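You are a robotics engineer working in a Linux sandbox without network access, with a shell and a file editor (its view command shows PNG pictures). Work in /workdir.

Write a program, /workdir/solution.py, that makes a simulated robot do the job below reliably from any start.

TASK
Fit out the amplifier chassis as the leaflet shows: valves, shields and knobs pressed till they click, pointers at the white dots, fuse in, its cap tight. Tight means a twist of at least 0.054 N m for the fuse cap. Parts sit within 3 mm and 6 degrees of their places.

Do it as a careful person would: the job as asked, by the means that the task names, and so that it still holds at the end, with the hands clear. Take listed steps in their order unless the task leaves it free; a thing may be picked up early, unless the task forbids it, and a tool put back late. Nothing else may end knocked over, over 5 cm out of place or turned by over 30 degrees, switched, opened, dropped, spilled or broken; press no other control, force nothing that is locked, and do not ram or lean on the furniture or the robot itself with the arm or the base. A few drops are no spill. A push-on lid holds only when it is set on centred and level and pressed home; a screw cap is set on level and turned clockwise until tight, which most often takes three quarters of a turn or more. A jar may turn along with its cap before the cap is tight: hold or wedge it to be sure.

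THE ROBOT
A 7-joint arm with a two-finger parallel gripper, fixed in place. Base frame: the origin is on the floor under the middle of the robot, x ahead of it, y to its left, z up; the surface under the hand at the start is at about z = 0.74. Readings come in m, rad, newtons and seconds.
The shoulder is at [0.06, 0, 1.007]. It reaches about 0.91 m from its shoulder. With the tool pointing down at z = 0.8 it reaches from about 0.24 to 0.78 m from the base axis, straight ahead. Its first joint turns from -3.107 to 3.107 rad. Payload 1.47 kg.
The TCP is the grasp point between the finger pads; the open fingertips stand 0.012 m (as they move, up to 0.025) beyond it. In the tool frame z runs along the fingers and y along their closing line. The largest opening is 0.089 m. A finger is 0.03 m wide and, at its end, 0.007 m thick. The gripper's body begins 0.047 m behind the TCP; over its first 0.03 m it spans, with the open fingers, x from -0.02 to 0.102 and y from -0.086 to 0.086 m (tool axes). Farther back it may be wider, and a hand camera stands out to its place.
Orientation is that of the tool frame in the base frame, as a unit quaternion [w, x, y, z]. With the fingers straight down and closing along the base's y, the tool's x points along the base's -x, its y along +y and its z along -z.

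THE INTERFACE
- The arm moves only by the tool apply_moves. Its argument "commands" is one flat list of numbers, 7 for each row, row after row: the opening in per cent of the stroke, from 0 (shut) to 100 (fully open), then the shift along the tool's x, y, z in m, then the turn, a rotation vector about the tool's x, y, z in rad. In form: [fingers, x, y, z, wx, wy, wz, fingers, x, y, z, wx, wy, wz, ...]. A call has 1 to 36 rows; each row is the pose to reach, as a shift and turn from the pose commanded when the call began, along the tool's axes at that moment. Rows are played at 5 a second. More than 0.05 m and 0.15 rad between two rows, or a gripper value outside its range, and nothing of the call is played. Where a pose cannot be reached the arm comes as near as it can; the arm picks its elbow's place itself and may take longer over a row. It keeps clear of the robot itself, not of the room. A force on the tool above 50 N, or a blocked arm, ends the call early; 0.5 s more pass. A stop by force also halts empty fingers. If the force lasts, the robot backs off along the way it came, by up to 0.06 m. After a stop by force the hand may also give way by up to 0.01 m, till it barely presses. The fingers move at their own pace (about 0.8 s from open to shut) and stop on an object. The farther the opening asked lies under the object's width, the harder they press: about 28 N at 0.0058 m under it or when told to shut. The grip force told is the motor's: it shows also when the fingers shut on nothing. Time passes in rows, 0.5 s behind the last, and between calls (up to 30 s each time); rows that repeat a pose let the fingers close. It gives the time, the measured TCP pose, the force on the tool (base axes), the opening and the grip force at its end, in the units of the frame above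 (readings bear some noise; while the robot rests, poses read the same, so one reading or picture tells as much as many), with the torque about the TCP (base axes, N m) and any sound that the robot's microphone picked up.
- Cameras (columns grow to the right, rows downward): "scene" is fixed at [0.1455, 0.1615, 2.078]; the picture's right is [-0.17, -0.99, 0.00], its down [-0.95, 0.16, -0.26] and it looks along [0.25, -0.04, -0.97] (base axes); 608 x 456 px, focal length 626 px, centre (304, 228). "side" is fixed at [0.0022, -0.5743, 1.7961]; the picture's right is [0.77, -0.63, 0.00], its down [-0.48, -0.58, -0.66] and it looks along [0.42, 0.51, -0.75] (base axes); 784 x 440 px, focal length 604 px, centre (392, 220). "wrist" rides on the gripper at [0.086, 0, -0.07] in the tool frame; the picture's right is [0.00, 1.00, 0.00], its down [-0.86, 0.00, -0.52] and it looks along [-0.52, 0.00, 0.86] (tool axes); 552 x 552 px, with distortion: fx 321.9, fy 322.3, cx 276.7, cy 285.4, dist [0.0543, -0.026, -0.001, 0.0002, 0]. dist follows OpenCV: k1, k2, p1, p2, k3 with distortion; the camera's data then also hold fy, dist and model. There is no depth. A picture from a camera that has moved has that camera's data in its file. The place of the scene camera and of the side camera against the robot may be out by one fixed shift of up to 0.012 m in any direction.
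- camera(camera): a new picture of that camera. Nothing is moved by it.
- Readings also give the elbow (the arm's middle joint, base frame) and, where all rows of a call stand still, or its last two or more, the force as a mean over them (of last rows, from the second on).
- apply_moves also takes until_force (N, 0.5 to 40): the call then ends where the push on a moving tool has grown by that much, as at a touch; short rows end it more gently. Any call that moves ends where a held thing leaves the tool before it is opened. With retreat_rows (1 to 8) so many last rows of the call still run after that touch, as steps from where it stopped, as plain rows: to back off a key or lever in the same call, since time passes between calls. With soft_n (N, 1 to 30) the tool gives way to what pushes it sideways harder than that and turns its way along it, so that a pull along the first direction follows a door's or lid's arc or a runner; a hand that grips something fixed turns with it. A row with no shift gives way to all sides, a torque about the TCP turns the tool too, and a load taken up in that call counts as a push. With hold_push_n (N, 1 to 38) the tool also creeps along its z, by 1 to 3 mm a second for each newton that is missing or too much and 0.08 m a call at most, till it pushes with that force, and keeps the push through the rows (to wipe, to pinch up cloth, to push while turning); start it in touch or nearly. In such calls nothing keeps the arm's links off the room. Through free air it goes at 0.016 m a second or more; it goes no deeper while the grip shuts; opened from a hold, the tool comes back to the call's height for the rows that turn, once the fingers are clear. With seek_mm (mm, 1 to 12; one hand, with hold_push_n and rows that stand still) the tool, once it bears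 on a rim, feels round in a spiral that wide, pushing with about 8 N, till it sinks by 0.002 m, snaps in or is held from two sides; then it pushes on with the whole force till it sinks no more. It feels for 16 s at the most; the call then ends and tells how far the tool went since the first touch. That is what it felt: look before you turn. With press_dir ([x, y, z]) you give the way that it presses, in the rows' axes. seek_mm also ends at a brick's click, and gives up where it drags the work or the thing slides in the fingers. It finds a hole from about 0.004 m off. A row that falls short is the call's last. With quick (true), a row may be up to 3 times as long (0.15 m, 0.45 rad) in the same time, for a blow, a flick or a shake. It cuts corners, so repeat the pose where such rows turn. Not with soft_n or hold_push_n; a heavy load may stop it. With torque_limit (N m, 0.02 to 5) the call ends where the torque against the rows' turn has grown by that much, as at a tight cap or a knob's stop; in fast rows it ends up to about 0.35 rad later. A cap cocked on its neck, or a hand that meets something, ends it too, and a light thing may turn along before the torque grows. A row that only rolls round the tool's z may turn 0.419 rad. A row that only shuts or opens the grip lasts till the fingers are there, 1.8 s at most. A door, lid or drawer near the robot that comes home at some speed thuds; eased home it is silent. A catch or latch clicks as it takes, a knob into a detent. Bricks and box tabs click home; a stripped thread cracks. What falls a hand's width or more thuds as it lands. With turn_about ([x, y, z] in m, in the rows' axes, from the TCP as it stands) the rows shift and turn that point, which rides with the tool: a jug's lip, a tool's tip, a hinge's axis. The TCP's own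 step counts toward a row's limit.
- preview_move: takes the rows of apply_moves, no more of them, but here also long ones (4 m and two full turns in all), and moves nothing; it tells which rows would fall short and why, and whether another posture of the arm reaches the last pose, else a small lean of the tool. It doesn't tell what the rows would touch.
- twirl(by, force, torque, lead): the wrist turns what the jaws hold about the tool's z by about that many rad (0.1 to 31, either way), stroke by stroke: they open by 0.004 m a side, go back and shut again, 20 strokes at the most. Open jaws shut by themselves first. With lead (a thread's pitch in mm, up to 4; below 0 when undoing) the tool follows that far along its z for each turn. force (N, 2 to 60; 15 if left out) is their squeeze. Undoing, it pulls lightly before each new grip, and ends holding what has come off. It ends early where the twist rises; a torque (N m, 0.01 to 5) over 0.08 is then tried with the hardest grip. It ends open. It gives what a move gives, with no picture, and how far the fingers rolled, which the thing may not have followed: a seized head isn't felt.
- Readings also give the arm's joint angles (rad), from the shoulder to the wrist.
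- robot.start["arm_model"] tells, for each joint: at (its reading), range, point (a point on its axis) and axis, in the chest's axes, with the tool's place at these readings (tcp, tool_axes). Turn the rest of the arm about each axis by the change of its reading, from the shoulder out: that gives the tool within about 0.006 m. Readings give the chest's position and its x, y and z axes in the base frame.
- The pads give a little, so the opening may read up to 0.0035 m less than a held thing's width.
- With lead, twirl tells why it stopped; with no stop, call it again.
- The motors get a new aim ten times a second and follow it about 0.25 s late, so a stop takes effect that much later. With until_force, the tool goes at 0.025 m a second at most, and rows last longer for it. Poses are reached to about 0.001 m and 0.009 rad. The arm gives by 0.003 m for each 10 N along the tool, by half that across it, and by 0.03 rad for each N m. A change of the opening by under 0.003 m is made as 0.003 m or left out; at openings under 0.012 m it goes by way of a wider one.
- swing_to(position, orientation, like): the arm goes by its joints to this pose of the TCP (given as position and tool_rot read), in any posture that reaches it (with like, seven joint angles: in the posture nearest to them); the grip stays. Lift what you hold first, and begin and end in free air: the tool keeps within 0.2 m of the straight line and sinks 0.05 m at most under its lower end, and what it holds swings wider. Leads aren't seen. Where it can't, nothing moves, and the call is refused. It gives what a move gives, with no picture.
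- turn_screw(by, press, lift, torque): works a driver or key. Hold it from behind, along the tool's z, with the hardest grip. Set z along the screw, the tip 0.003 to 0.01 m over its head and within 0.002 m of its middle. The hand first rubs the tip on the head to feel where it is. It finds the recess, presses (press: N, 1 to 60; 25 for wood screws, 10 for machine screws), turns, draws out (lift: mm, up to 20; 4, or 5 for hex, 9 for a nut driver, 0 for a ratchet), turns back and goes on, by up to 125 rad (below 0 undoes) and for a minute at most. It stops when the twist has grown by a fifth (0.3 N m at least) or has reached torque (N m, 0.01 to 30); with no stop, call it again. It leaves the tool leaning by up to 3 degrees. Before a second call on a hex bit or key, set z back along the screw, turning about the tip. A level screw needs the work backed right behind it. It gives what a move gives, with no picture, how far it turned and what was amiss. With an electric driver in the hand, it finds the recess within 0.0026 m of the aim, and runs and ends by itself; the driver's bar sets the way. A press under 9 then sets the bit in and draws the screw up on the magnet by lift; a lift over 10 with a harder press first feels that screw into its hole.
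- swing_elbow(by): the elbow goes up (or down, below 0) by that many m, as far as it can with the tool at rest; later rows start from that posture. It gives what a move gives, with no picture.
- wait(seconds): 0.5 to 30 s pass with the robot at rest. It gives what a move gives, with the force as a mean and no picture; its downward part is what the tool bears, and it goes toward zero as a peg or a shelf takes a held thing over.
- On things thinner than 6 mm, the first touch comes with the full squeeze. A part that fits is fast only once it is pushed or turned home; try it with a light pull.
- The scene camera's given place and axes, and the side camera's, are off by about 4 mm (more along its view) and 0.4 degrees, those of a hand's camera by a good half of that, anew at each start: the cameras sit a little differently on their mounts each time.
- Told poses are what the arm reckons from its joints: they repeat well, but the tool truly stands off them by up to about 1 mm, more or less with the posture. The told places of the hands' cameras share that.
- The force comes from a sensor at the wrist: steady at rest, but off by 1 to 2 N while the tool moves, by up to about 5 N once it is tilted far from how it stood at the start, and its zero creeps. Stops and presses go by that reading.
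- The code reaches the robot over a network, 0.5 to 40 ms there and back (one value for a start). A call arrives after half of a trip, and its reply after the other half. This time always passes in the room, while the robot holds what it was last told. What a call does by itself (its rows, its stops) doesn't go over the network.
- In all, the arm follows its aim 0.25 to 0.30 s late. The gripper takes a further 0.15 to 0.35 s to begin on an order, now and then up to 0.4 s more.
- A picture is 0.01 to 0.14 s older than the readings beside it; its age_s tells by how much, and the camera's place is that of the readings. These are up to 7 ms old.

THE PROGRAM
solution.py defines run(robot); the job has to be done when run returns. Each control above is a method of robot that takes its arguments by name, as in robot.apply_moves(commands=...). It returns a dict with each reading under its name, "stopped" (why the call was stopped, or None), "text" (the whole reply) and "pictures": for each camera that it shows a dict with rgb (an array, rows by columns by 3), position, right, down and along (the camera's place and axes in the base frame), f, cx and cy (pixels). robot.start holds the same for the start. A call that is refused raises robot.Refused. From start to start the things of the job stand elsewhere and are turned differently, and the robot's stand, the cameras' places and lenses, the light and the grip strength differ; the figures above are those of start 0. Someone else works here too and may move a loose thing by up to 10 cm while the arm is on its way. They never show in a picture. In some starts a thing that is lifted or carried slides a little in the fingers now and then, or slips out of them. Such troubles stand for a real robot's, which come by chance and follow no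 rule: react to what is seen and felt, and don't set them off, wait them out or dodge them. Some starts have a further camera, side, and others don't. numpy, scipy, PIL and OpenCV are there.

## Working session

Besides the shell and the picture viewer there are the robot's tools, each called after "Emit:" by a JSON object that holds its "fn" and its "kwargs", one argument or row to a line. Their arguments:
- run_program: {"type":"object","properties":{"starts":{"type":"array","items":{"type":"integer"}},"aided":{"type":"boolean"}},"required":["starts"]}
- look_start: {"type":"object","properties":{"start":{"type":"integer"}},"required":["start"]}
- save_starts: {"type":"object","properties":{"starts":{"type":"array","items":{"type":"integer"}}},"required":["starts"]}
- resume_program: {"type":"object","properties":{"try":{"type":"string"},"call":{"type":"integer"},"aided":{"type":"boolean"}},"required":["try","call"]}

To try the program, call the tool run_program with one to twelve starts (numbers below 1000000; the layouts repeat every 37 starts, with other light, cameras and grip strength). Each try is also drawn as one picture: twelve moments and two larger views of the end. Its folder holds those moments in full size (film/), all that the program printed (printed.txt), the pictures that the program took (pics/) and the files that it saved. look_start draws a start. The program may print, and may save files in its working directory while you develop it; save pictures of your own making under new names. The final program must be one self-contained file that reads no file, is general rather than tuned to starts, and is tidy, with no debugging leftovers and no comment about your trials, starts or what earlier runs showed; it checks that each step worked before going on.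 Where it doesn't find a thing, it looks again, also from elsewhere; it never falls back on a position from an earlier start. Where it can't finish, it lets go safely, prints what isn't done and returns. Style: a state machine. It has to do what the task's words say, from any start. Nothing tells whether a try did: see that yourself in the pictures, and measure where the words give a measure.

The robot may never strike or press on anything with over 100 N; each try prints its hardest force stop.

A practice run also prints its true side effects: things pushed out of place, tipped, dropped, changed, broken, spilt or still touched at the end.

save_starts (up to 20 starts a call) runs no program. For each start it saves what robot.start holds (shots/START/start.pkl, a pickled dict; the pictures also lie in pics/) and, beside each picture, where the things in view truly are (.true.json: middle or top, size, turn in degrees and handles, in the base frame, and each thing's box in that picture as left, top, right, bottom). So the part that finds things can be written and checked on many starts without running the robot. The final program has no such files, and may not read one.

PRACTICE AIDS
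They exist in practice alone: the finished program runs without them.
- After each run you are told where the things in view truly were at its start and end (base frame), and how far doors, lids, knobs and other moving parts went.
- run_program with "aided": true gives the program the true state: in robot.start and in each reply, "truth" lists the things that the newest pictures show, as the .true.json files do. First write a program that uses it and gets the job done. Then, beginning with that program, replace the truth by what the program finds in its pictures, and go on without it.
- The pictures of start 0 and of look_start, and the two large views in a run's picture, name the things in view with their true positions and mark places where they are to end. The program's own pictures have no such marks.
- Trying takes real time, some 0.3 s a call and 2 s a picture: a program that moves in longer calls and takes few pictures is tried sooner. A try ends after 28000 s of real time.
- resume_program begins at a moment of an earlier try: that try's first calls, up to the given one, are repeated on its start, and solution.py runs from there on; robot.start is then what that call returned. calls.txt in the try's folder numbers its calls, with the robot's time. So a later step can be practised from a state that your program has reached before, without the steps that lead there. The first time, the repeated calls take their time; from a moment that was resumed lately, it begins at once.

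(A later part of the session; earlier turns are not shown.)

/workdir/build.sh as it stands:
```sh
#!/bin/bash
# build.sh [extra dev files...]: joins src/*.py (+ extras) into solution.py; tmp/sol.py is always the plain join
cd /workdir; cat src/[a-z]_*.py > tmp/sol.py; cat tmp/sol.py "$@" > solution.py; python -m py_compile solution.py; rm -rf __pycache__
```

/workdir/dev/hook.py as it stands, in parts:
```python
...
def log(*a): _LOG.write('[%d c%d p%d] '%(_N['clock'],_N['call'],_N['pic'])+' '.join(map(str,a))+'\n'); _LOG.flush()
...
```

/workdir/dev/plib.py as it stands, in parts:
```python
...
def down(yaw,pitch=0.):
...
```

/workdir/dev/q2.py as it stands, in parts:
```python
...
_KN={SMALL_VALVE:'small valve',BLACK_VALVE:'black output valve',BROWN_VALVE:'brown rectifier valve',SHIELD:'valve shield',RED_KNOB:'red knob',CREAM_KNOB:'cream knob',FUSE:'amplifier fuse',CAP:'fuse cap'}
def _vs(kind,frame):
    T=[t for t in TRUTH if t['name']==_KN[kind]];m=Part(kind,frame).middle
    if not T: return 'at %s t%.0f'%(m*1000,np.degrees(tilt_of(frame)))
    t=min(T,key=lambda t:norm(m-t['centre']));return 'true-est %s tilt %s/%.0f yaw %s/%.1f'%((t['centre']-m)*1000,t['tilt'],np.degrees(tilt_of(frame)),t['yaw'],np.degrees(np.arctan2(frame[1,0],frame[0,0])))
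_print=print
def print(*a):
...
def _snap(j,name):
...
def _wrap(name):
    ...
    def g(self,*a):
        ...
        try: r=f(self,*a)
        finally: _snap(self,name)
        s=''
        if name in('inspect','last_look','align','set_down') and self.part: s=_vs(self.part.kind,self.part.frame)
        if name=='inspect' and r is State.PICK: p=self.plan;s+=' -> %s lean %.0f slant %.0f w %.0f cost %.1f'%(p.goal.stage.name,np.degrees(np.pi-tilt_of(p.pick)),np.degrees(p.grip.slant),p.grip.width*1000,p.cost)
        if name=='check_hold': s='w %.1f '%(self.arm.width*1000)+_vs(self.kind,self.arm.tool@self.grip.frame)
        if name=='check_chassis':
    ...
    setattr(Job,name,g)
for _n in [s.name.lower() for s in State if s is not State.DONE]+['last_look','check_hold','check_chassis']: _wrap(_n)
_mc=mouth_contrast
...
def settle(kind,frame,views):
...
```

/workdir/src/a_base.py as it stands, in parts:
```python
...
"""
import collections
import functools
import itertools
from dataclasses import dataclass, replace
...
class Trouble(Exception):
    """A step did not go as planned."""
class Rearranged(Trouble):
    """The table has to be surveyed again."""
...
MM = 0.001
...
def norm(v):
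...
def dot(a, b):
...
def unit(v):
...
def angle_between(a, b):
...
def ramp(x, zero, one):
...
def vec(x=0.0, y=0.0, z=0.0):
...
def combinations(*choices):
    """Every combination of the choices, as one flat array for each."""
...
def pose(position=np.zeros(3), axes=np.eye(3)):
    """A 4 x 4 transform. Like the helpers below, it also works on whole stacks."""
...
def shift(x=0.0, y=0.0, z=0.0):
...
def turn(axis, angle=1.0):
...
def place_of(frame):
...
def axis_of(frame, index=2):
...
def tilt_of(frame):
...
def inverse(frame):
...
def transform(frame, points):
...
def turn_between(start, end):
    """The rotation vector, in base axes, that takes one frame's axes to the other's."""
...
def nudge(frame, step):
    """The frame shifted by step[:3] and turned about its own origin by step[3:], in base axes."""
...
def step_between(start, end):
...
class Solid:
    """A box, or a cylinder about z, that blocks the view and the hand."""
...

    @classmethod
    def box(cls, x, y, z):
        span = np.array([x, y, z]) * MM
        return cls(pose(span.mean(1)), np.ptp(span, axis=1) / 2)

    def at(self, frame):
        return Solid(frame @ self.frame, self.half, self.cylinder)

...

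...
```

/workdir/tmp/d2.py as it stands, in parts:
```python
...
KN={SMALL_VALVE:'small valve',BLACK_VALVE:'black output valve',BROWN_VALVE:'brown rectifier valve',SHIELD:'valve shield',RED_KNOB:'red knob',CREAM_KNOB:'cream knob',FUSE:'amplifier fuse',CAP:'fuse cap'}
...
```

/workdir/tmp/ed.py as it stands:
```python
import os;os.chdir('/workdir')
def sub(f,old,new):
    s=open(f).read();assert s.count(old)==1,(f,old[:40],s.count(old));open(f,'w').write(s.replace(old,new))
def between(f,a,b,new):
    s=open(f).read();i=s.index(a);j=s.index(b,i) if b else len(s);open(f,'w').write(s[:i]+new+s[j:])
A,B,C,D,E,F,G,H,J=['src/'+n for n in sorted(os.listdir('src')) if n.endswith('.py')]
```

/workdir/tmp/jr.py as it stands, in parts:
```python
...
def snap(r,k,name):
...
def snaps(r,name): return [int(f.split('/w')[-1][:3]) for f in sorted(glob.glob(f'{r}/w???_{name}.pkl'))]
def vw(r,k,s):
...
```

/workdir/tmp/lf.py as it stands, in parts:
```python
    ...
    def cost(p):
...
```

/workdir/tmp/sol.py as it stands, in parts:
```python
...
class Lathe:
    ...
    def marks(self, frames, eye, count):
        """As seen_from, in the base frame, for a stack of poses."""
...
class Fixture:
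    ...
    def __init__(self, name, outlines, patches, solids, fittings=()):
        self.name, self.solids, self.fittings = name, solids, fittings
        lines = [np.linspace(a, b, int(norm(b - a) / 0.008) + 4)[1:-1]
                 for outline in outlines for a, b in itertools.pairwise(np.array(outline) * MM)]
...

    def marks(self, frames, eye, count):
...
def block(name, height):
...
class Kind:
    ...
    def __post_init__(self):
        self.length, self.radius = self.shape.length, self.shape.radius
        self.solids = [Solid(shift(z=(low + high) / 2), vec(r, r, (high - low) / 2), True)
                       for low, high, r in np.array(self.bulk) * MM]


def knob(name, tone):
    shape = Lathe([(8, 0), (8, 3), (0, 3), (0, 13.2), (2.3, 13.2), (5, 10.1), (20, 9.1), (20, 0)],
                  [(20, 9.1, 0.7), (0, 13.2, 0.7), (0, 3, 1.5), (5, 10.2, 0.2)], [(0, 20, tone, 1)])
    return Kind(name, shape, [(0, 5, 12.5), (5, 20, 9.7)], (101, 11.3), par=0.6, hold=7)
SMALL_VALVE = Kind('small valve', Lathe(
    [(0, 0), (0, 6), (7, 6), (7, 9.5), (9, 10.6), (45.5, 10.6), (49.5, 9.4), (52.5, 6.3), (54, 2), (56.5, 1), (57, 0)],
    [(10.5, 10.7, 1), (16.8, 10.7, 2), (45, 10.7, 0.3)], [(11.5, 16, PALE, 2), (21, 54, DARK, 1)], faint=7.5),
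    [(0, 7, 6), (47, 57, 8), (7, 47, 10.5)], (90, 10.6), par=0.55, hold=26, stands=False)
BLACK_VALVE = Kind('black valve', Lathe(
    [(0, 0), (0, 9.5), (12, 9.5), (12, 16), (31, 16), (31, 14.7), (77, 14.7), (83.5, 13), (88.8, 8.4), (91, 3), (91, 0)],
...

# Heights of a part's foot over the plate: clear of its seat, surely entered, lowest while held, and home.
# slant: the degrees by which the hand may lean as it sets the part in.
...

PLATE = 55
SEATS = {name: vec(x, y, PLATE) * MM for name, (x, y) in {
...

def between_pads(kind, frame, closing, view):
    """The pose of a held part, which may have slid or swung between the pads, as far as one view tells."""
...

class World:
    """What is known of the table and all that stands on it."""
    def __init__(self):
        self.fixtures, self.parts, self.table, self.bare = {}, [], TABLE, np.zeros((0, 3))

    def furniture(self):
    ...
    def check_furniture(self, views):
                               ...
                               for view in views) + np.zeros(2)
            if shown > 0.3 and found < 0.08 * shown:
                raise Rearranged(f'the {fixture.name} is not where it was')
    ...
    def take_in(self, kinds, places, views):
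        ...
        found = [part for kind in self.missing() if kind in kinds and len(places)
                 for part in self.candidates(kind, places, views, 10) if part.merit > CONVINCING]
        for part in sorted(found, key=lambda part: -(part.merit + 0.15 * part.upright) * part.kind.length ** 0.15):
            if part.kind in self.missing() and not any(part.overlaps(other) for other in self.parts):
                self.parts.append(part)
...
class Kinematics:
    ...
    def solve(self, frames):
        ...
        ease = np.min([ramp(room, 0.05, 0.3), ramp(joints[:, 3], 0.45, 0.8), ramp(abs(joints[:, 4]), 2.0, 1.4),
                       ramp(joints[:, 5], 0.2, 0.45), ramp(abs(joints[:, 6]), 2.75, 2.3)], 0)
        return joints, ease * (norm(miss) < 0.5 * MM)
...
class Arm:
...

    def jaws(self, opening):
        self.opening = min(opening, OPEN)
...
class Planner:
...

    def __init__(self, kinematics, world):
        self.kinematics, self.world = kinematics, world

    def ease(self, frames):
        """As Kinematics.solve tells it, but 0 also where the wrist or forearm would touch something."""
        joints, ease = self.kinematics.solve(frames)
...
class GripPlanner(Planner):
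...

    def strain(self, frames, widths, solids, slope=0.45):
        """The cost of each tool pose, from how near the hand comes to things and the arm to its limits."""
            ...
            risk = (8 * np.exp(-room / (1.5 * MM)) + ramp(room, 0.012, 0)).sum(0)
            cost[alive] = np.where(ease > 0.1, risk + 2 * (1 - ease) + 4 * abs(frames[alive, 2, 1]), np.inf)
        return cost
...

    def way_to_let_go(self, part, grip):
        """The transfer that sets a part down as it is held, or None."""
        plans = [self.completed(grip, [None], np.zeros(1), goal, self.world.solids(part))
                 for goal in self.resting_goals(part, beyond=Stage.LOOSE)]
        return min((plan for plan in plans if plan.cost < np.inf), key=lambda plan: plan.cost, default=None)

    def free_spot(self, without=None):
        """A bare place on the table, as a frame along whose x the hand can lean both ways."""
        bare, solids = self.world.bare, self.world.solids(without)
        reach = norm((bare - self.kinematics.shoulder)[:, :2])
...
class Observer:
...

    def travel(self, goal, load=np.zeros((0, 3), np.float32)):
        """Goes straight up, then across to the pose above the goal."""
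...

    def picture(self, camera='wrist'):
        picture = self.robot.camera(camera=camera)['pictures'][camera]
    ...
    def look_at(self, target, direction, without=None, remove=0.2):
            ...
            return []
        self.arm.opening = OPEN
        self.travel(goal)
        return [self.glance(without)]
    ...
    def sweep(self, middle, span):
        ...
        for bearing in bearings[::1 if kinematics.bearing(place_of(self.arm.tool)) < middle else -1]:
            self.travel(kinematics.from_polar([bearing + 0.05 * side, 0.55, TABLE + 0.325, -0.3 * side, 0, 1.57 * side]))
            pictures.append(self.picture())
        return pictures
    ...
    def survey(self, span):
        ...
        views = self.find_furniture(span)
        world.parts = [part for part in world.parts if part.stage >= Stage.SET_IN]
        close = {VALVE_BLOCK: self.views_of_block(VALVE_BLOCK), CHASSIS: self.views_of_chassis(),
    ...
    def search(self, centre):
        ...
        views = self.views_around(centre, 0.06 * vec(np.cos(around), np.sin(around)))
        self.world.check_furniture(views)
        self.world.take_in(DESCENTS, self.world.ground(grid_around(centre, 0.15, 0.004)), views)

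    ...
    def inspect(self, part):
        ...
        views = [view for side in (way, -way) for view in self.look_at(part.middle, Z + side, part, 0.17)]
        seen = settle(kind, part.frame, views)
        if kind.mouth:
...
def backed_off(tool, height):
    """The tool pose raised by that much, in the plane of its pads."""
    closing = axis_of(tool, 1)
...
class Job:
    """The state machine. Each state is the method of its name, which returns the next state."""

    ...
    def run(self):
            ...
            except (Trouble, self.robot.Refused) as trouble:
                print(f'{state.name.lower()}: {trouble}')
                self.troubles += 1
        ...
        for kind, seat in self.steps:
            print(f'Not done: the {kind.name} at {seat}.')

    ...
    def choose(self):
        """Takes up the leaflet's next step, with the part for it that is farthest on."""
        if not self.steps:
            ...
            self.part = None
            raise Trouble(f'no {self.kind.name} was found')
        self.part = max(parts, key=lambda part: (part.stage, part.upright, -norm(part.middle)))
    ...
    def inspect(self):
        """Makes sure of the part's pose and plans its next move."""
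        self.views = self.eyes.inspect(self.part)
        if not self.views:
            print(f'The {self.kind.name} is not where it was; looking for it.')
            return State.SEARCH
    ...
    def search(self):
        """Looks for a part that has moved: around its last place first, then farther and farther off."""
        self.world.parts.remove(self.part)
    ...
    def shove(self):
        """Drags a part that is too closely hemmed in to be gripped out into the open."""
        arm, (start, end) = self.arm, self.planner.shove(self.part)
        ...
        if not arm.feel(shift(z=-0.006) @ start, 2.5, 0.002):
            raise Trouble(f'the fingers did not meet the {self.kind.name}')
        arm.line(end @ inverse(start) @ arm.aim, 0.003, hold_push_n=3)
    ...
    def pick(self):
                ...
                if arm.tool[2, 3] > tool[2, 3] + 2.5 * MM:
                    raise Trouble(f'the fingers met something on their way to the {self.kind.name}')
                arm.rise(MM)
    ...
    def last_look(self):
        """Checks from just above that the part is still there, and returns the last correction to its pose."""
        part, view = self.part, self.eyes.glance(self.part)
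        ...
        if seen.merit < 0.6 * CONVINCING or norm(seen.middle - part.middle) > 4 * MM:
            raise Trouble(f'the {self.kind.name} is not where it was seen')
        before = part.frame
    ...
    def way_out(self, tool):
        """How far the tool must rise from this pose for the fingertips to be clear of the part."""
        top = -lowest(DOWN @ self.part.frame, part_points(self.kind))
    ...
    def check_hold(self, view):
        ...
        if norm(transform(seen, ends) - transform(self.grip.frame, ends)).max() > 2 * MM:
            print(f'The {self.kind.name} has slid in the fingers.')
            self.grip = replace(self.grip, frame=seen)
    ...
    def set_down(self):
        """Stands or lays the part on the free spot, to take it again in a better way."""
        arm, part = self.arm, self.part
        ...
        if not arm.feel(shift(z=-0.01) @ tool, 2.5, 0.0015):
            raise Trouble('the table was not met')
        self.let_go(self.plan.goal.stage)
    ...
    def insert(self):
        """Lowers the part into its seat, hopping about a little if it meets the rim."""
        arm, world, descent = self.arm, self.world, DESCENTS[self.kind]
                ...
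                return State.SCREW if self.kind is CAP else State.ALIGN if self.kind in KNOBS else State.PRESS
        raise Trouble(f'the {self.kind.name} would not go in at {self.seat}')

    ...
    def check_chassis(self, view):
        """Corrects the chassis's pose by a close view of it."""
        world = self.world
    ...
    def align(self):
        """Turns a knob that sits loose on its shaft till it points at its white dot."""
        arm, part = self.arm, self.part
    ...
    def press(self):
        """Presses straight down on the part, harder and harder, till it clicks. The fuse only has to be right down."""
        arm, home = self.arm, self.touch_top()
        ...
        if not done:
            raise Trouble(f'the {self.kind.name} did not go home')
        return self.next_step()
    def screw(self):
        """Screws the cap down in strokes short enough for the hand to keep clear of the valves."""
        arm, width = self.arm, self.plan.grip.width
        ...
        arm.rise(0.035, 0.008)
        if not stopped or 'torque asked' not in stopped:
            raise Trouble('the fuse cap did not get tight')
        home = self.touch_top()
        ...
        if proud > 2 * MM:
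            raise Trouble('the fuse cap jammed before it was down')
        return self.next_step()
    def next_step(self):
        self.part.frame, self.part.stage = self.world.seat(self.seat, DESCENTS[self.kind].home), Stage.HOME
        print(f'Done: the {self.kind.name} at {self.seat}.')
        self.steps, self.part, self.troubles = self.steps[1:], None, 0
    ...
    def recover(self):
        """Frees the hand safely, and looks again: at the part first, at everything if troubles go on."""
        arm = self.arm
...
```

View /workdir/tmp/a.png

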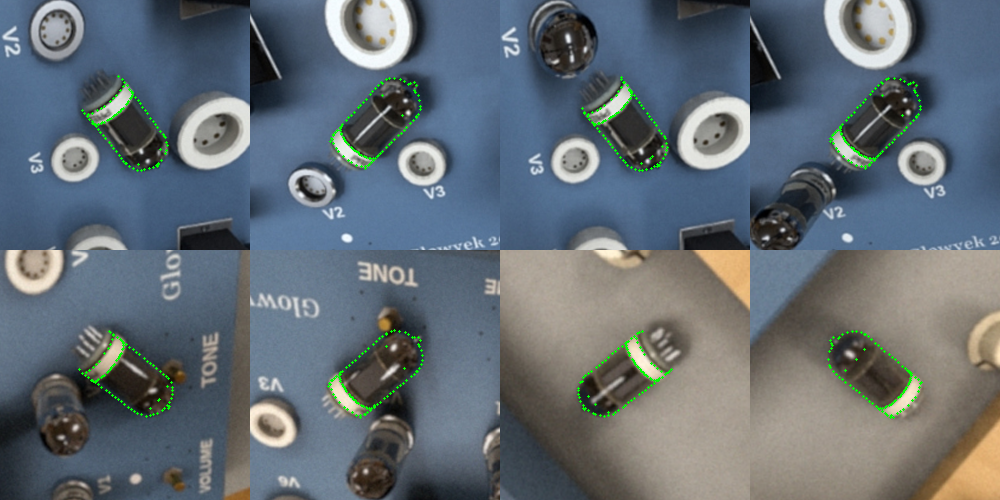

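```bash
cd /workdir && grep -l swing_elbow dev/*.py; cat > tmp/e1.py <<'EOF'
from ed import *
sub(A,'''    def at(self, frame):''','''    @classmethod
    def post(cls, low, high, radius):
        return cls(shift(z=(low + high) / 2), vec(radius, radius, (high - low) / 2), True)

    def at(self, frame):''')
between(B,"        self.solids = [Solid(shift","\n\ndef knob","        self.solids = [Solid.post(*cylinder) for cylinder in np.array(self.bulk) * MM]\n")
sub(B,"        self.name, self.solids, self.fittings = name, solids, fittings\n",'''        self.name, self.fittings = name, fittings
        self.solids = solids + [Solid.post(0, lathe.length, lathe.radius).at(pose(place)) for lathe, place in fittings]
''')
between(B,"# Heights of a part's foot","PLATE = 55",'''# Heights of a part's foot over the plate: clear of its seat, entered, lowest while held, and home.
# hop: the step with which to feel for the seat. slant: the degrees by which the hand may lean as it does so.
Descent = collections.namedtuple('Descent', 'clear entered lowest home hop slant')
DESCENTS = {SMALL_VALVE: Descent(13, 11, 4, 1, 3, 60), BROWN_VALVE: Descent(17, 15, 8, 1, 3, 60),
            BLACK_VALVE: Descent(17, 15, 8, 1, 3, 60), SHIELD: Descent(63, 4.5, 1, 0, 1, 15),
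            RED_KNOB: Descent(18, 8, 4, 2, 2.5, 0), CREAM_KNOB: Descent(18, 8, 4, 2, 2.5, 0),
            FUSE: Descent(14, -2.5, -6, -10, 1.8, 45), CAP: Descent(26, 7.7, 3, 3, 1.1, 0)}

''')
between(D,'def between_pads','class World:','''def between_pads(kind, frame, tool, view):
    """The pose of a held part, which may have slid or swung between the pads, as far as one view tells."""
    closing, sight, none = axis_of(tool, 1), unit(Part(kind, frame).middle - view.eye), np.zeros(3)
    across, pads = np.cross(closing, sight), tool @ shift(z=0.012)
    slides, swings = combinations(np.linspace(-0.012, 0.012, 49), np.linspace(-0.6, 0.6, 41))
    frames = pose(slides[:, None] * across) @ pads @ turn(Y, swings) @ inverse(pads) @ frame
    frame = frames[np.argmax(match(kind.shape, frames, [view], 0.4 * MM)[0] - 5 * abs(slides) - 0.25 * abs(swings))]
    freedom = np.block([[3 * MM * across, none], [0.7 * MM * sight, none], [none, 0.03 * closing]]).T
    return fit(kind.shape, frame, [view], about_middle(kind, frame, freedom), (2, 1.2, 1))[0]


''')
sub(D,'found < 0.08 * shown','found < 0.3 * shown')
sub(D,'''        self.fixtures, self.parts, self.table, self.bare = {}, [], TABLE, np.zeros((0, 3))
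''','''        self.fixtures, self.table, self.bare = {}, TABLE, np.zeros((0, 3))
        self.parts, self.refuted = [], []
''')
sub(D,'''part.merit > CONVINCING]
''','''part.merit > CONVINCING
                 and not any(kind is other.kind and norm(part.middle - other.middle) < 3 * MM for other in self.refuted)]
''')
sub(E,'''ramp(abs(joints[:, 6]), 2.75, 2.3)], 0)''','''ramp(abs(joints[:, 6]), 2.75, 2.3),
                       ramp(norm(place_of(frames)[:, :2]), 0.215, 0.3)], 0)''')
sub(G,'''    def strain(self''','''    def __init__(self, kinematics, world):
        super().__init__(kinematics, world)
        self.failed = []

    def strain(self''')
sub(G,'''            cost[alive] = np.where(ease''','''            for tool in self.failed:
                risk += 5 * ramp(norm(step_between(tool, frames[alive]) * (1, 1, 1, 0.04, 0.04, 0)), 0.02, 0.005)
            cost[alive] = np.where(ease''')
between(H,'    def travel(','    def picture(','''    def travel(self, goal, opening=None, load=np.zeros((0, 3), np.float32)):
        """Goes straight up, then across to the pose above the goal, setting the jaws on the way if told to."""
        arm = self.arm
        opening = arm.opening if opening is None else opening
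        points = np.concatenate([hand_points(arm.width), hand_points(opening), load])
        raised = self.planner.above(arm.aim, points)
        if raised[2, 3] > arm.aim[2, 3] + 0.005:
            arm.line(raised, 0.03)
        arm.raise_elbow()
        arm.opening = opening
        arm.play(self.planner.route(raised, arm.joints[6], self.planner.above(goal, points), points))
        arm.trim()
        arm.raise_elbow()

    def approach(self, goal, **options):
        self.travel(goal, **options)
        if self.arm.feel(goal, GUARD, 0.02):
            raise Trouble('the hand met something on its way down')
        self.arm.trim()

''')
sub(E,'''    def jaws(''','''    def raise_elbow(self):
        """The elbow wanders as the tool moves; this brings it back up, to where the planner has it."""
        joints, ease = (column[0] for column in self.kinematics.solve(self.tool[None]))
        if ease > 0 and abs(joints - self.joints).max() > 0.4:
            with contextlib.suppress(self.robot.Refused):
                self.perform('swing_elbow', by=0.3)

    def jaws(''')
sub(A,'import collections\n','import collections\nimport contextlib\n')
sub(H,'''        self.arm.opening = OPEN
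        self.travel(goal)''','''        self.travel(goal, OPEN)''')
sub(H,'''            self.travel(kinematics.from_polar([bearing + 0.05 * side, 0.55, TABLE + 0.325, -0.3 * side, 0, 1.57 * side]))
''','''            goal = kinematics.from_polar([bearing + 0.05 * side, 0.55, TABLE + 0.325, -0.3 * side, 0, 1.57 * side])
            self.travel(goal, OPEN)
''')
sub(H,'''        world.parts = [part for part in world.parts if part.stage >= Stage.SET_IN]''','''        world.parts, world.refuted = [part for part in world.parts if part.stage >= Stage.SET_IN], []''')
sub(H,'''        seen = settle(kind, part.frame, views)''','''        self.world.check_furniture(views)
        seen = settle(kind, part.frame, views)''')
EOF
cd tmp && python e1.py && cd .. && cat > src/i_job.py <<'EOF'
# ------------------------------------------------------------------------------------- the job

ATTEMPTS = 12
HOPS = sorted(itertools.product(range(-3, 4), range(-1, 2)), key=lambda hop: np.hypot(hop[0], 1.6 * hop[1]))


class State(Enum):
    SURVEY = auto()
    CHOOSE = auto()
    INSPECT = auto()
    SEARCH = auto()
    SHOVE = auto()
    PICK = auto()
    SET_DOWN = auto()
    INSERT = auto()
    ALIGN = auto()
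    PRESS = auto()
    SCREW = auto()
    RECOVER = auto()
    WITHDRAW = auto()
    DONE = auto()


def backed_off(tool, height):
    """The tool pose raised by that much, in the plane of its pads."""
    closing = axis_of(tool, 1)
    up = Z - closing * closing[2]
    return pose(up * height / up[2]) @ tool


class Job:
    """The state machine. Each state is the method of its name, which returns the next state."""

    def __init__(self, robot):
        self.robot, self.eyes = robot, Observer(robot)
        self.arm, self.world, self.planner = self.eyes.arm, self.eyes.world, self.eyes.planner
        self.steps, self.troubles, self.surveyed = list(LEAFLET_STEPS), 0, False
        self.part = self.plan = self.grip = None
        self.views = []

    @property
    def kind(self):
        return self.steps[0][0]

    @property
    def seat(self):
        return self.steps[0][1]

    @property
    def fastening(self):
        """The state that follows once the part is set in."""
        return State.SCREW if self.kind is CAP else State.ALIGN if self.kind in KNOBS else State.PRESS

    def run(self):
        state = State.SURVEY
        while state is not State.DONE and self.troubles < ATTEMPTS + 3:
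            if self.troubles >= ATTEMPTS:
                state = State.WITHDRAW
            try:
                state = getattr(self, state.name.lower())()
            except (Trouble, self.robot.Refused) as trouble:
                print(f'{state.name.lower()}: {trouble}')
                self.troubles += 1
                self.surveyed &= not isinstance(trouble, Rearranged)
                state = State.RECOVER
        for kind, seat in self.steps:
            print(f'Not done: the {kind.name} at {seat}.')

    # The states.

    def survey(self):
        self.part, self.surveyed = None, False
        self.eyes.survey(span=0.8 + 0.3 * (self.troubles % 3))
        self.eyes.comb(place_of(self.world.fixtures[CHASSIS]))
        self.surveyed = True
        return State.CHOOSE

    def choose(self):
        """Takes up the leaflet's next step, with the part for it that is farthest on."""
        if not self.steps:
            return State.WITHDRAW
        parts = [part for part in self.world.parts if part.kind is self.kind and part.stage < Stage.HOME]
        if not parts:
            raise Rearranged(f'no {self.kind.name} was found')
        self.part = max(parts, key=lambda part: (part.stage, self.world.gap(CHASSIS, part.middle) < 0, part.upright,
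                                                 -norm(part.middle)))
        return State.INSPECT

    def inspect(self):
        """Makes sure of the part's pose and plans its next move."""
        self.views = self.eyes.inspect(self.part)
        if not self.views:
            print(f'The {self.kind.name} is not where it was; looking for it.')
            self.world.refuted.append(self.part)
            return State.SEARCH
        if self.part.stage is Stage.SET_IN:
            return self.fastening
        self.plan = self.planner.transfer(self.part, self.seat)
        return State.PICK if self.plan else State.SHOVE

    def search(self):
        """Looks for a part that has moved: around its last place first, then farther and farther off."""
        self.world.parts.remove(self.part)
        place, self.part = self.part.middle, None
        self.troubles += 1
        self.eyes.search(place)
        self.eyes.comb(place)
        return State.CHOOSE

    def shove(self):
        """Drags a part that is too closely hemmed in to be gripped out into the open."""
        arm, (start, end) = self.arm, self.planner.shove(self.part)
        self.eyes.approach(shift(z=0.01) @ start, opening=0)
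        if not arm.feel(shift(z=-0.006) @ start, 2.5, 0.002):
            raise Trouble(f'the fingers did not meet the {self.kind.name}')
        arm.line(end @ inverse(start) @ arm.aim, 0.003, hold_push_n=3)
        arm.aim = arm.tool
        arm.rise(0.008, 0.002)
        return State.SEARCH

    def pick(self):
        arm, part, grip = self.arm, self.part, self.plan.grip
        height, opening = self.way_out(self.plan.pick) + 0.012, self.planner.widest(self.plan.pick, grip, part)
        self.planner.failed.append(self.plan.pick)
        self.eyes.approach(backed_off(self.plan.pick, height), opening=opening)
        tool = self.last_look() @ self.plan.pick
        for goal, stride in ((backed_off(tool, height - 0.016), 0.02), (tool, 0.004)):
            if arm.feel(goal, 4, stride):
                if arm.tool[2, 3] > tool[2, 3] + 2.5 * MM:
                    raise Trouble(f'the fingers met something on their way to the {self.kind.name}')
                arm.rise(MM)
        arm.jaws(grip.width - 0.007)
        if abs(arm.width - grip.width + MM) > 3.5 * MM:
            arm.jaws(opening)
            raise Trouble(f'the fingers did not get a proper hold of the {self.kind.name}')
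        off = step_between(grip.frame, inverse(arm.tool) @ tool @ grip.frame)
        self.grip = replace(grip, frame=nudge(grip.frame, off * (1, 0, 1, 0, 1, 0)))
        if self.is_fast(0.03, 8):
            self.let_go(part.stage)
            raise Trouble(f'the {self.kind.name} is stuck')
        self.planner.failed.pop()
        return State.INSERT if self.plan.goal.stage is Stage.SET_IN else State.SET_DOWN

    def set_down(self):
        """Stands or lays the part on the free spot, to take it again in a better way."""
        arm, part, target = self.arm, self.part, self.plan.put @ self.plan.grip.frame
        self.carry(shift(z=0.015) @ target)
        arm.feel(shift(z=0.008) @ target @ inverse(self.grip.frame))
        if not arm.feel(shift(z=-0.012) @ target @ inverse(self.grip.frame), 2.5, 0.0015):
            raise Trouble('the table was not met')
        self.let_go(self.plan.goal.stage)
        heading, ground = np.arctan2(part.frame[1, 2], part.frame[0, 2]), self.world.ground(part.middle)
        part.frame = pose(ground) if part.upright else lying(self.kind, ground[None], heading)[0]
        return State.INSPECT if self.surveyed else State.SURVEY

    def insert(self):
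        """Lowers the part into its seat, hopping about a little if it meets the rim."""
        arm, world, descent = self.arm, self.world, DESCENTS[self.kind]
        spin = inverse(self.plan.goal.frames[0]) @ self.plan.put @ self.plan.grip.frame
        self.check_chassis(self.carry(world.seat(self.seat, descent.clear + 20) @ spin))
        closing, height = axis_of(arm.aim, 1), descent.clear
        arm.sounds = ''
        for aside, across in HOPS:
            hop = pose((aside * np.cross(closing, Z) + across * closing) * descent.hop * MM)
            over, under = (hop @ world.seat(self.seat, level) @ spin @ inverse(self.grip.frame)
                           for level in (height + 4, descent.lowest - 5 * (self.kind in VALVES)))
            if arm.feel(over, GUARD):
                continue
            arm.feel(under, 5 if self.kind is CAP else 3, 0.003)
            height = self.height_of(arm.tool @ self.grip.frame)
            if (self.sinks() if self.kind in VALVES else height < descent.entered) or self.is_fast(0.004, GUARD):
                self.let_go(Stage.SET_IN)
                return self.fastening
        raise Trouble(f'the {self.kind.name} would not go in at {self.seat}')

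    def align(self):
        """Turns a knob that sits loose on its shaft till it points at its white dot."""
        arm, knob, rest = self.arm, self.kind, DESCENTS[self.kind].home + 1
        width, seat = 2 * knob.solids[-1].half[0], self.world.seat(self.seat, rest)
        tool = self.hover(rest + knob.hold + 2, width, width + 0.02)
        for _ in range(5):
            view = self.eyes.glance(self.part)
            seen = settle(knob, seat, [view])
            if seen.merit < 0.6 * CONVINCING or norm(place_of(seen.frame) - place_of(seat)) > 3 * MM:
                self.touch_top()
                raise Trouble(f'the {knob.name} was not seen on its shaft')
            error = turn_between(pointing(knob, seen.frame, [view]), seat)[2]
            if abs(error) < np.radians(2):
                return State.PRESS
            arm.feel(tool)
            arm.jaws(width - 0.004)
            tool = tool @ turn(Z, -error)
            arm.line(tool)
            arm.jaws(width + 0.016)
            arm.rise(0.025, 0.008)
        raise Trouble(f'the {knob.name} would not point at its dot')

    def press(self):
        """Presses straight down on the part, harder and harder, till it clicks. The fuse only has to be right down."""
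        arm, home = self.arm, self.touch_top()

        def is_home():
            return arm.tool[2, 3] < home[2, 3] + 2.5 * MM and ('snap' in arm.sounds or self.kind is FUSE)

        for force in range(6, 10 if self.kind is FUSE else 52, 2):
            if not is_home():
                self.push(home, force)
        done = is_home()
        self.push(home, 0)
        arm.rise(0.012)
        if not done:
            self.part.stage = Stage.STOOD_UP
            raise Trouble(f'the {self.kind.name} did not go home')
        return self.next_step()

    def screw(self):
        """Screws the cap down in strokes short enough for the hand to keep clear of the valves."""
        arm, width = self.arm, 2 * CAP.radius
        self.touch_top()
        tools, costs = self.planner.upright_hand(self.world.seat(self.seat, DESCENTS[CAP].home + 13), width, self.part)
        free = np.tile(costs < costs.min() + 1.5, 2)[::-1]
        runs = [np.argmin(np.append(free[k:k + 13], False)) for k in range(len(tools))]
        start, stroke = tools[::-1][np.argmax(runs)], max(max(runs) - 1, 2) * 2 * np.pi / len(tools)
        self.eyes.approach(start, opening=width + 0.008)
        for _ in range(int(22 / stroke)):
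            stopped = arm.perform('twirl', by=stroke, force=20, torque=0.1, lead=1.5)
            arm.opening = arm.width
            if stopped:
                break
            arm.line(start)
        arm.rise(0.035, 0.008)
        if not stopped or 'torque asked' not in stopped:
            raise Trouble('the fuse cap did not get tight')
        self.touch_top()
        arm.rise(0.012)
        if self.height_of(self.part.frame) > DESCENTS[CAP].home + 2:
            raise Trouble('the fuse cap jammed before it was down')
        return self.next_step()

    def recover(self):
        """Frees the hand safely, and looks again: at the part first, at everything if troubles go on."""
        if self.grip and self.arm.holding:
            self.plan = self.planner.way_to_let_go(self.part, self.grip)
            return State.SET_DOWN
        if self.grip:
            self.part.frame, self.grip = pose(self.world.ground(place_of(self.arm.tool))), None
            return State.SEARCH
        return State.INSPECT if self.part and self.surveyed and self.troubles % 4 else State.SURVEY

    def withdraw(self):
        """Sets down whatever is still held, and takes the hand clear of the work."""
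        arm = self.arm
        if self.grip and arm.holding:
            arm.feel(shift(z=self.world.table - arm.aim[2, 3]) @ arm.aim)
            self.let_go(Stage.LOOSE)
        bearing = arm.kinematics.bearing(place_of(arm.tool))
        self.eyes.travel(arm.kinematics.from_polar([bearing, 0.4, TABLE + 0.3, 0, 0, 0]), OPEN)
        return State.DONE

    # What the states share.

    def next_step(self):
        self.part.frame, self.part.stage = self.world.seat(self.seat, DESCENTS[self.kind].home), Stage.HOME
        print(f'Done: the {self.kind.name} at {self.seat}.')
        self.steps, self.part, self.troubles, self.planner.failed = self.steps[1:], None, 0, []
        return State.CHOOSE

    def height_of(self, frame):
        return (frame[2, 3] - self.world.seat(self.seat)[2, 3]) / MM

    def way_out(self, tool):
        """How far the tool must rise from this pose for the fingertips to be clear of the part."""
        top = -lowest(DOWN @ self.part.frame, part_points(self.kind))
        return top + 0.01 - lowest(tool, hand_points(0.02)[hand_points(0.02)[:, 2] > 0])

    def last_look(self):
        """Checks from just above that the part is still there, and returns the last correction to its pose."""
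        part, view = self.part, self.eyes.glance(self.part)
        if view.find(self.kind.shape.marks(part.frame[None], view.eye, 48)[0])[2].mean() < 0.6:
            return np.eye(4)
        seen = settle(self.kind, part.frame, [view])
        if seen.merit < 0.6 * CONVINCING or norm(seen.middle - part.middle) > 4 * MM:
            raise Trouble(f'the {self.kind.name} is not where it was seen')
        before = part.frame
        part.frame = fit(self.kind.shape, before, self.views + [view], leeway(self.kind, before) / 2, (2, 1.2, 1))[0]
        return part.frame @ inverse(before)

    def carry(self, frame):
        """Brings the held part to that pose, and sees there whether it has moved in the jaws. Returns the view."""
        held, ends = self.grip.frame, vec(z=np.array([0.15, 0.85]) * self.kind.length)
        self.eyes.approach(frame @ inverse(held), load=transform(held, part_points(self.kind)))
        if not self.arm.holding:
            raise Trouble(f'the {self.kind.name} has slipped out of the fingers')
        tool, view = self.arm.tool, self.eyes.glance(self.part)
        seen = inverse(tool) @ between_pads(self.kind, tool @ held, tool, view)
        if norm(transform(seen, ends) - transform(held, ends)).max() > 2 * MM:
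            print(f'The {self.kind.name} has slid in the fingers.')
            self.grip = replace(self.grip, frame=seen)
            if angle_between(axis_of(seen), axis_of(held)) > 0.12:
                raise Trouble(f'the {self.kind.name} is held askew')
        return view.shade(self.world.solids(self.part) + Part(self.kind, tool @ self.grip.frame).solids)

    def check_chassis(self, view):
        """Corrects the chassis's pose by a close view of it."""
        world, freedom = self.world, freedoms(MM, 0.3 * MM, 0, 0.005)
        world.move_chassis(fit(CHASSIS, world.fixtures[CHASSIS], [view], freedom, (4, 2, 1.2, 1))[0])
        world.check_furniture([view])

    def let_go(self, stage):
        arm, part = self.arm, self.part
        part.frame, part.stage = arm.tool @ self.grip.frame, stage
        arm.jaws(self.planner.widest(arm.tool, self.grip, part))
        self.grip = None
        arm.line(backed_off(arm.aim, self.way_out(arm.aim) + 0.012), 0.008)

    def is_fast(self, height, force):
        """Lifts the held part by that height, unless it resists with that force."""
        start = self.arm.aim
        fast = self.arm.feel(backed_off(start, height), force, height / 4)
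        if fast:
            self.arm.line(start, 0.004)
        return fast

    def sinks(self):
        """Whether the held valve sinks under a light push, as it does in its socket but not on the rim."""
        start, touched = self.arm.aim, self.arm.tool[2, 3]
        self.push(start, 12)
        sunk = touched - self.arm.tool[2, 3]
        self.push(start, 0)
        return sunk > 0.8 * MM or 'snap' in self.arm.sounds

    def push(self, tool, force):
        """Bears straight down along the tool pose's plumb line with about that force, allowing for the arm's give."""
        arm = self.arm
        give = arm.kinematics.give(arm.joints) @ (-force * Z)
        try:
            arm.line(pose(give + Z * (arm.tool[2, 3] - tool[2, 3])) @ tool, 0.003)
        except Trouble:
            if 'snap' not in arm.sounds:
                raise

    def hover(self, height, width, opening):
        """Brings the hand upright over the seat. Returns its pose with the fingertips at that height and width."""
        arm = self.arm
        tools, costs = self.planner.upright_hand(self.world.seat(self.seat, height), width, self.part)
        tool = tools[np.argmin(costs + 0.3 * norm(turn_between(arm.aim, tools)))]
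        if norm(step_between(arm.aim, tool) * (5, 5, 0, 1, 1, 1)) > 0.11:
            self.eyes.approach(shift(z=0.03) @ tool, opening=opening)
        return tool

    def touch_top(self):
        """Sets the shut fingertips on the part to feel how deep it sits. Returns the tool's pose for when it is home."""
        arm, descent = self.arm, DESCENTS[self.kind]
        home = self.hover(descent.home + self.kind.length / MM, 0, 0)
        arm.jaws(0)
        if not (arm.feel(shift(z=0.016) @ home, GUARD) or arm.feel(shift(z=-0.006) @ home, 2.5, 0.002)):
            raise Trouble(f'the {self.kind.name} is not in its seat')
        height = descent.home + (arm.tool[2, 3] - home[2, 3]) / MM
        self.part.frame = self.world.seat(self.seat, height)
        if height > descent.entered:
            self.part.stage = Stage.STOOD_UP
            raise Trouble(f'the {self.kind.name} sits on the rim')
        return home


def run(robot):
    Job(robot).run()
EOF
cat > tmp/e2.py <<'EOF'
from ed import *
between(G,'    def way_to_let_go','    def free_spot','''    def way_to_let_go(self, part, grip):
        """The transfer that sets a part down as it is held."""
        plan = min((self.completed(grip, [None], np.zeros(1), goal, self.world.solids(part))
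                    for goal in self.resting_goals(part, beyond=Stage.LOOSE)), key=lambda plan: plan.cost)
        if plan.cost == np.inf:
            raise Trouble(f'no way to set the {part.kind.name} down')
        return plan

''')
Q='dev/q2.py'
sub(Q,"if name=='check_hold': s='w %.1f '%(self.arm.width*1000)+_vs(self.kind,self.arm.tool@self.grip.frame)","if name=='carry': s='w %.1f g%.0f '%(self.arm.width*1000,self.arm.squeeze)+_vs(self.kind,self.arm.tool@self.grip.frame,self.arm.tool)+' plan '+_vs(self.kind,self.arm.tool@self.plan.grip.frame,self.arm.tool)[8:32]\n        if name=='touch_top': s='h %.1f'%self.height_of(self.part.frame)\n        if name in('sinks','is_fast','height_of'):\n            if name!='height_of' or _tb.extract_stack(limit=2)[0].name=='insert': log('  '+name,r if name!='height_of' else '%.1f'%r)\n            return r")
sub(Q,"['last_look','check_hold','check_chassis']","['last_look','carry','check_chassis','touch_top','sinks','is_fast','height_of']")
sub(Q,"finally: _snap(self,name)","finally:\n            if name not in('sinks','is_fast','height_of'): _snap(self,name)")
sub(Q,"def _vs(kind,frame):","def _vs(kind,frame,ax=np.eye(4)):")
sub(Q,"((t['centre']-m)*1000,","(((t['centre']-m)@ax[:3,:3]*1000).round(1),")
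EOF
cd tmp; python e2.py; cd ..; ./build.sh dev/hook.py dev/q2.py; cat > tmp/h3.py <<'EOF'
from jr import *
for r in sys.argv[1:]:
    r='/workdir/runs/'+r;print()
    for nm in ('check_hold','carry'):
      for k in snaps(r,nm):
        s=snap(r,k,nm)
        if not s['grip']: continue
        v=vw(r,k,s);kind=s['part'].kind;G=s['grip'][0];f=v.tool@G
        g=between_pads(kind,f,v.tool,v);E=vec(z=np.array([.15,.85])*kind.length)
        T=[t for t in v.truth if t['name']==KN[kind]];t=min(T,key=lambda t:norm(Part(kind,f).middle-t['centre'])) if T else {'tilt':-1}
        print(k,kind.name[:2]+kind.name[-1],'%.1f a%.0f(%.0f/%d)'%(norm(transform(g,E)-transform(f,E)).max()*1000,np.degrees(angle_between(axis_of(g),axis_of(f))),np.degrees(tilt_of(g)),t['tilt']),end='; ')
EOF
cd tmp; python h3.py 012_start2 012_start24 013_start0 013_start6
```

```text
30 sme 0.7 a2(2/0); 31 sme 1.0 a2(2/0); 35 sme 0.6 a1(1/0); 36 sme 1.1 a2(2/0); 40 sme 0.4 a0(0/1); 41 sme 1.5 a3(3/0); 45 shd 1.0 a1(91/90); 49 shd 0.2 a0(0/0); 50 shd 4.2 a3(2/0); 54 shd 1.6 a2(75/73); 58 shd 1.0 a1(1/0); 59 shd 1.1 a2(2/0); 63 bre 1.7 a1(1/0); 64 bre 1.2 a0(0/2); 68 ble 1.3 a0(1/0); 69 ble 0.4 a0(0/0); 73 ble 1.4 a1(93/92); 74 ble 1.9 a2(2/0); 78 reb 2.1 a3(3/0); 79 reb 0.6 a2(2/0); 84 crb 0.9 a4(4/0); 85 crb 1.0 a2(1/0); 92 fue 1.0 a2(2/0); 93 fue 0.8 a0(1/0); 97 fup 2.0 a1(90/89); 101 fup 1.8 a1(90/89); 105 fup 1.5 a3(3/0); 106 fup 0.7 a0(0/0); 
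30 sme 1.5 a3(3/0); 31 sme 1.9 a2(3/0); 35 sme 0.6 a0(90/90); 39 sme 0.4 a1(89/90); 40 sme 1.2 a1(1/0); 44 sme 5.6 a3(3/2); 45 sme 5.3 a3(3/2); 49 sme 5.0 a2(2/1); 50 sme 5.4 a2(2/1); 54 sme 1.0 a0(90/90); 58 sme 0.6 a1(89/90); 59 sme 1.3 a1(1/0); 81 shd 0.2 a0(90/90); 85 shd 1.8 a1(91/90); 89 shd 1.0 a1(1/0); 
30 sme 1.1 a2(2/0); 31 sme 0.9 a2(2/0); 32 sme 7.7 a15(16/13); 42 sme 1.0 a1(1/0); 43 sme 0.9 a2(2/0); 47 sme 1.2 a2(2/0); 48 sme 1.6 a3(3/0); 49 sme 3.0 a7(7/8); 117 sme 0.3 a0(90/90); 121 sme 0.5 a0(90/90); 122 sme 1.0 a0(0/0); 
30 sme 0.9 a2(2/0); 31 sme 0.1 a0(0/0); 32 sme 1.3 a3(4/2); 36 sme 1.0 a1(1/0); 37 sme 1.4 a2(2/0); 38 sme 11.2 a22(23/25); 48 sme 0.9 a2(2/0); 49 sme 1.0 a1(1/0); 60 sme 1.6 a3(87/90); 61 sme 0.8 a1(1/0); 62 sme 0.4 a0(1/18); 
```

```bash
cd /workdir/tmp && python - <<'EOF'
from ed import *
between(J,"        held, ends = self.grip.frame","        self.eyes.approach(frame @","        held, middle = self.grip.frame, Z * self.kind.length / 2\n")
between(J,"        if norm(transform(seen, ends)","        return view.shade",'''        if angle_between(axis_of(seen), axis_of(held)) > 0.11:
            self.grip = replace(self.grip, frame=seen)
            raise Trouble(f'the {self.kind.name} is held askew')
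        slide = transform(seen, middle) - transform(held, middle)
        if norm(slide) > 1.8 * MM:
            print(f'The {self.kind.name} has slid in the fingers.')
            self.grip = replace(self.grip, frame=pose(slide) @ held)
''')
EOF
cd ..; ./build.sh dev/hook.py dev/q2.py
```

```text
(no output)
```

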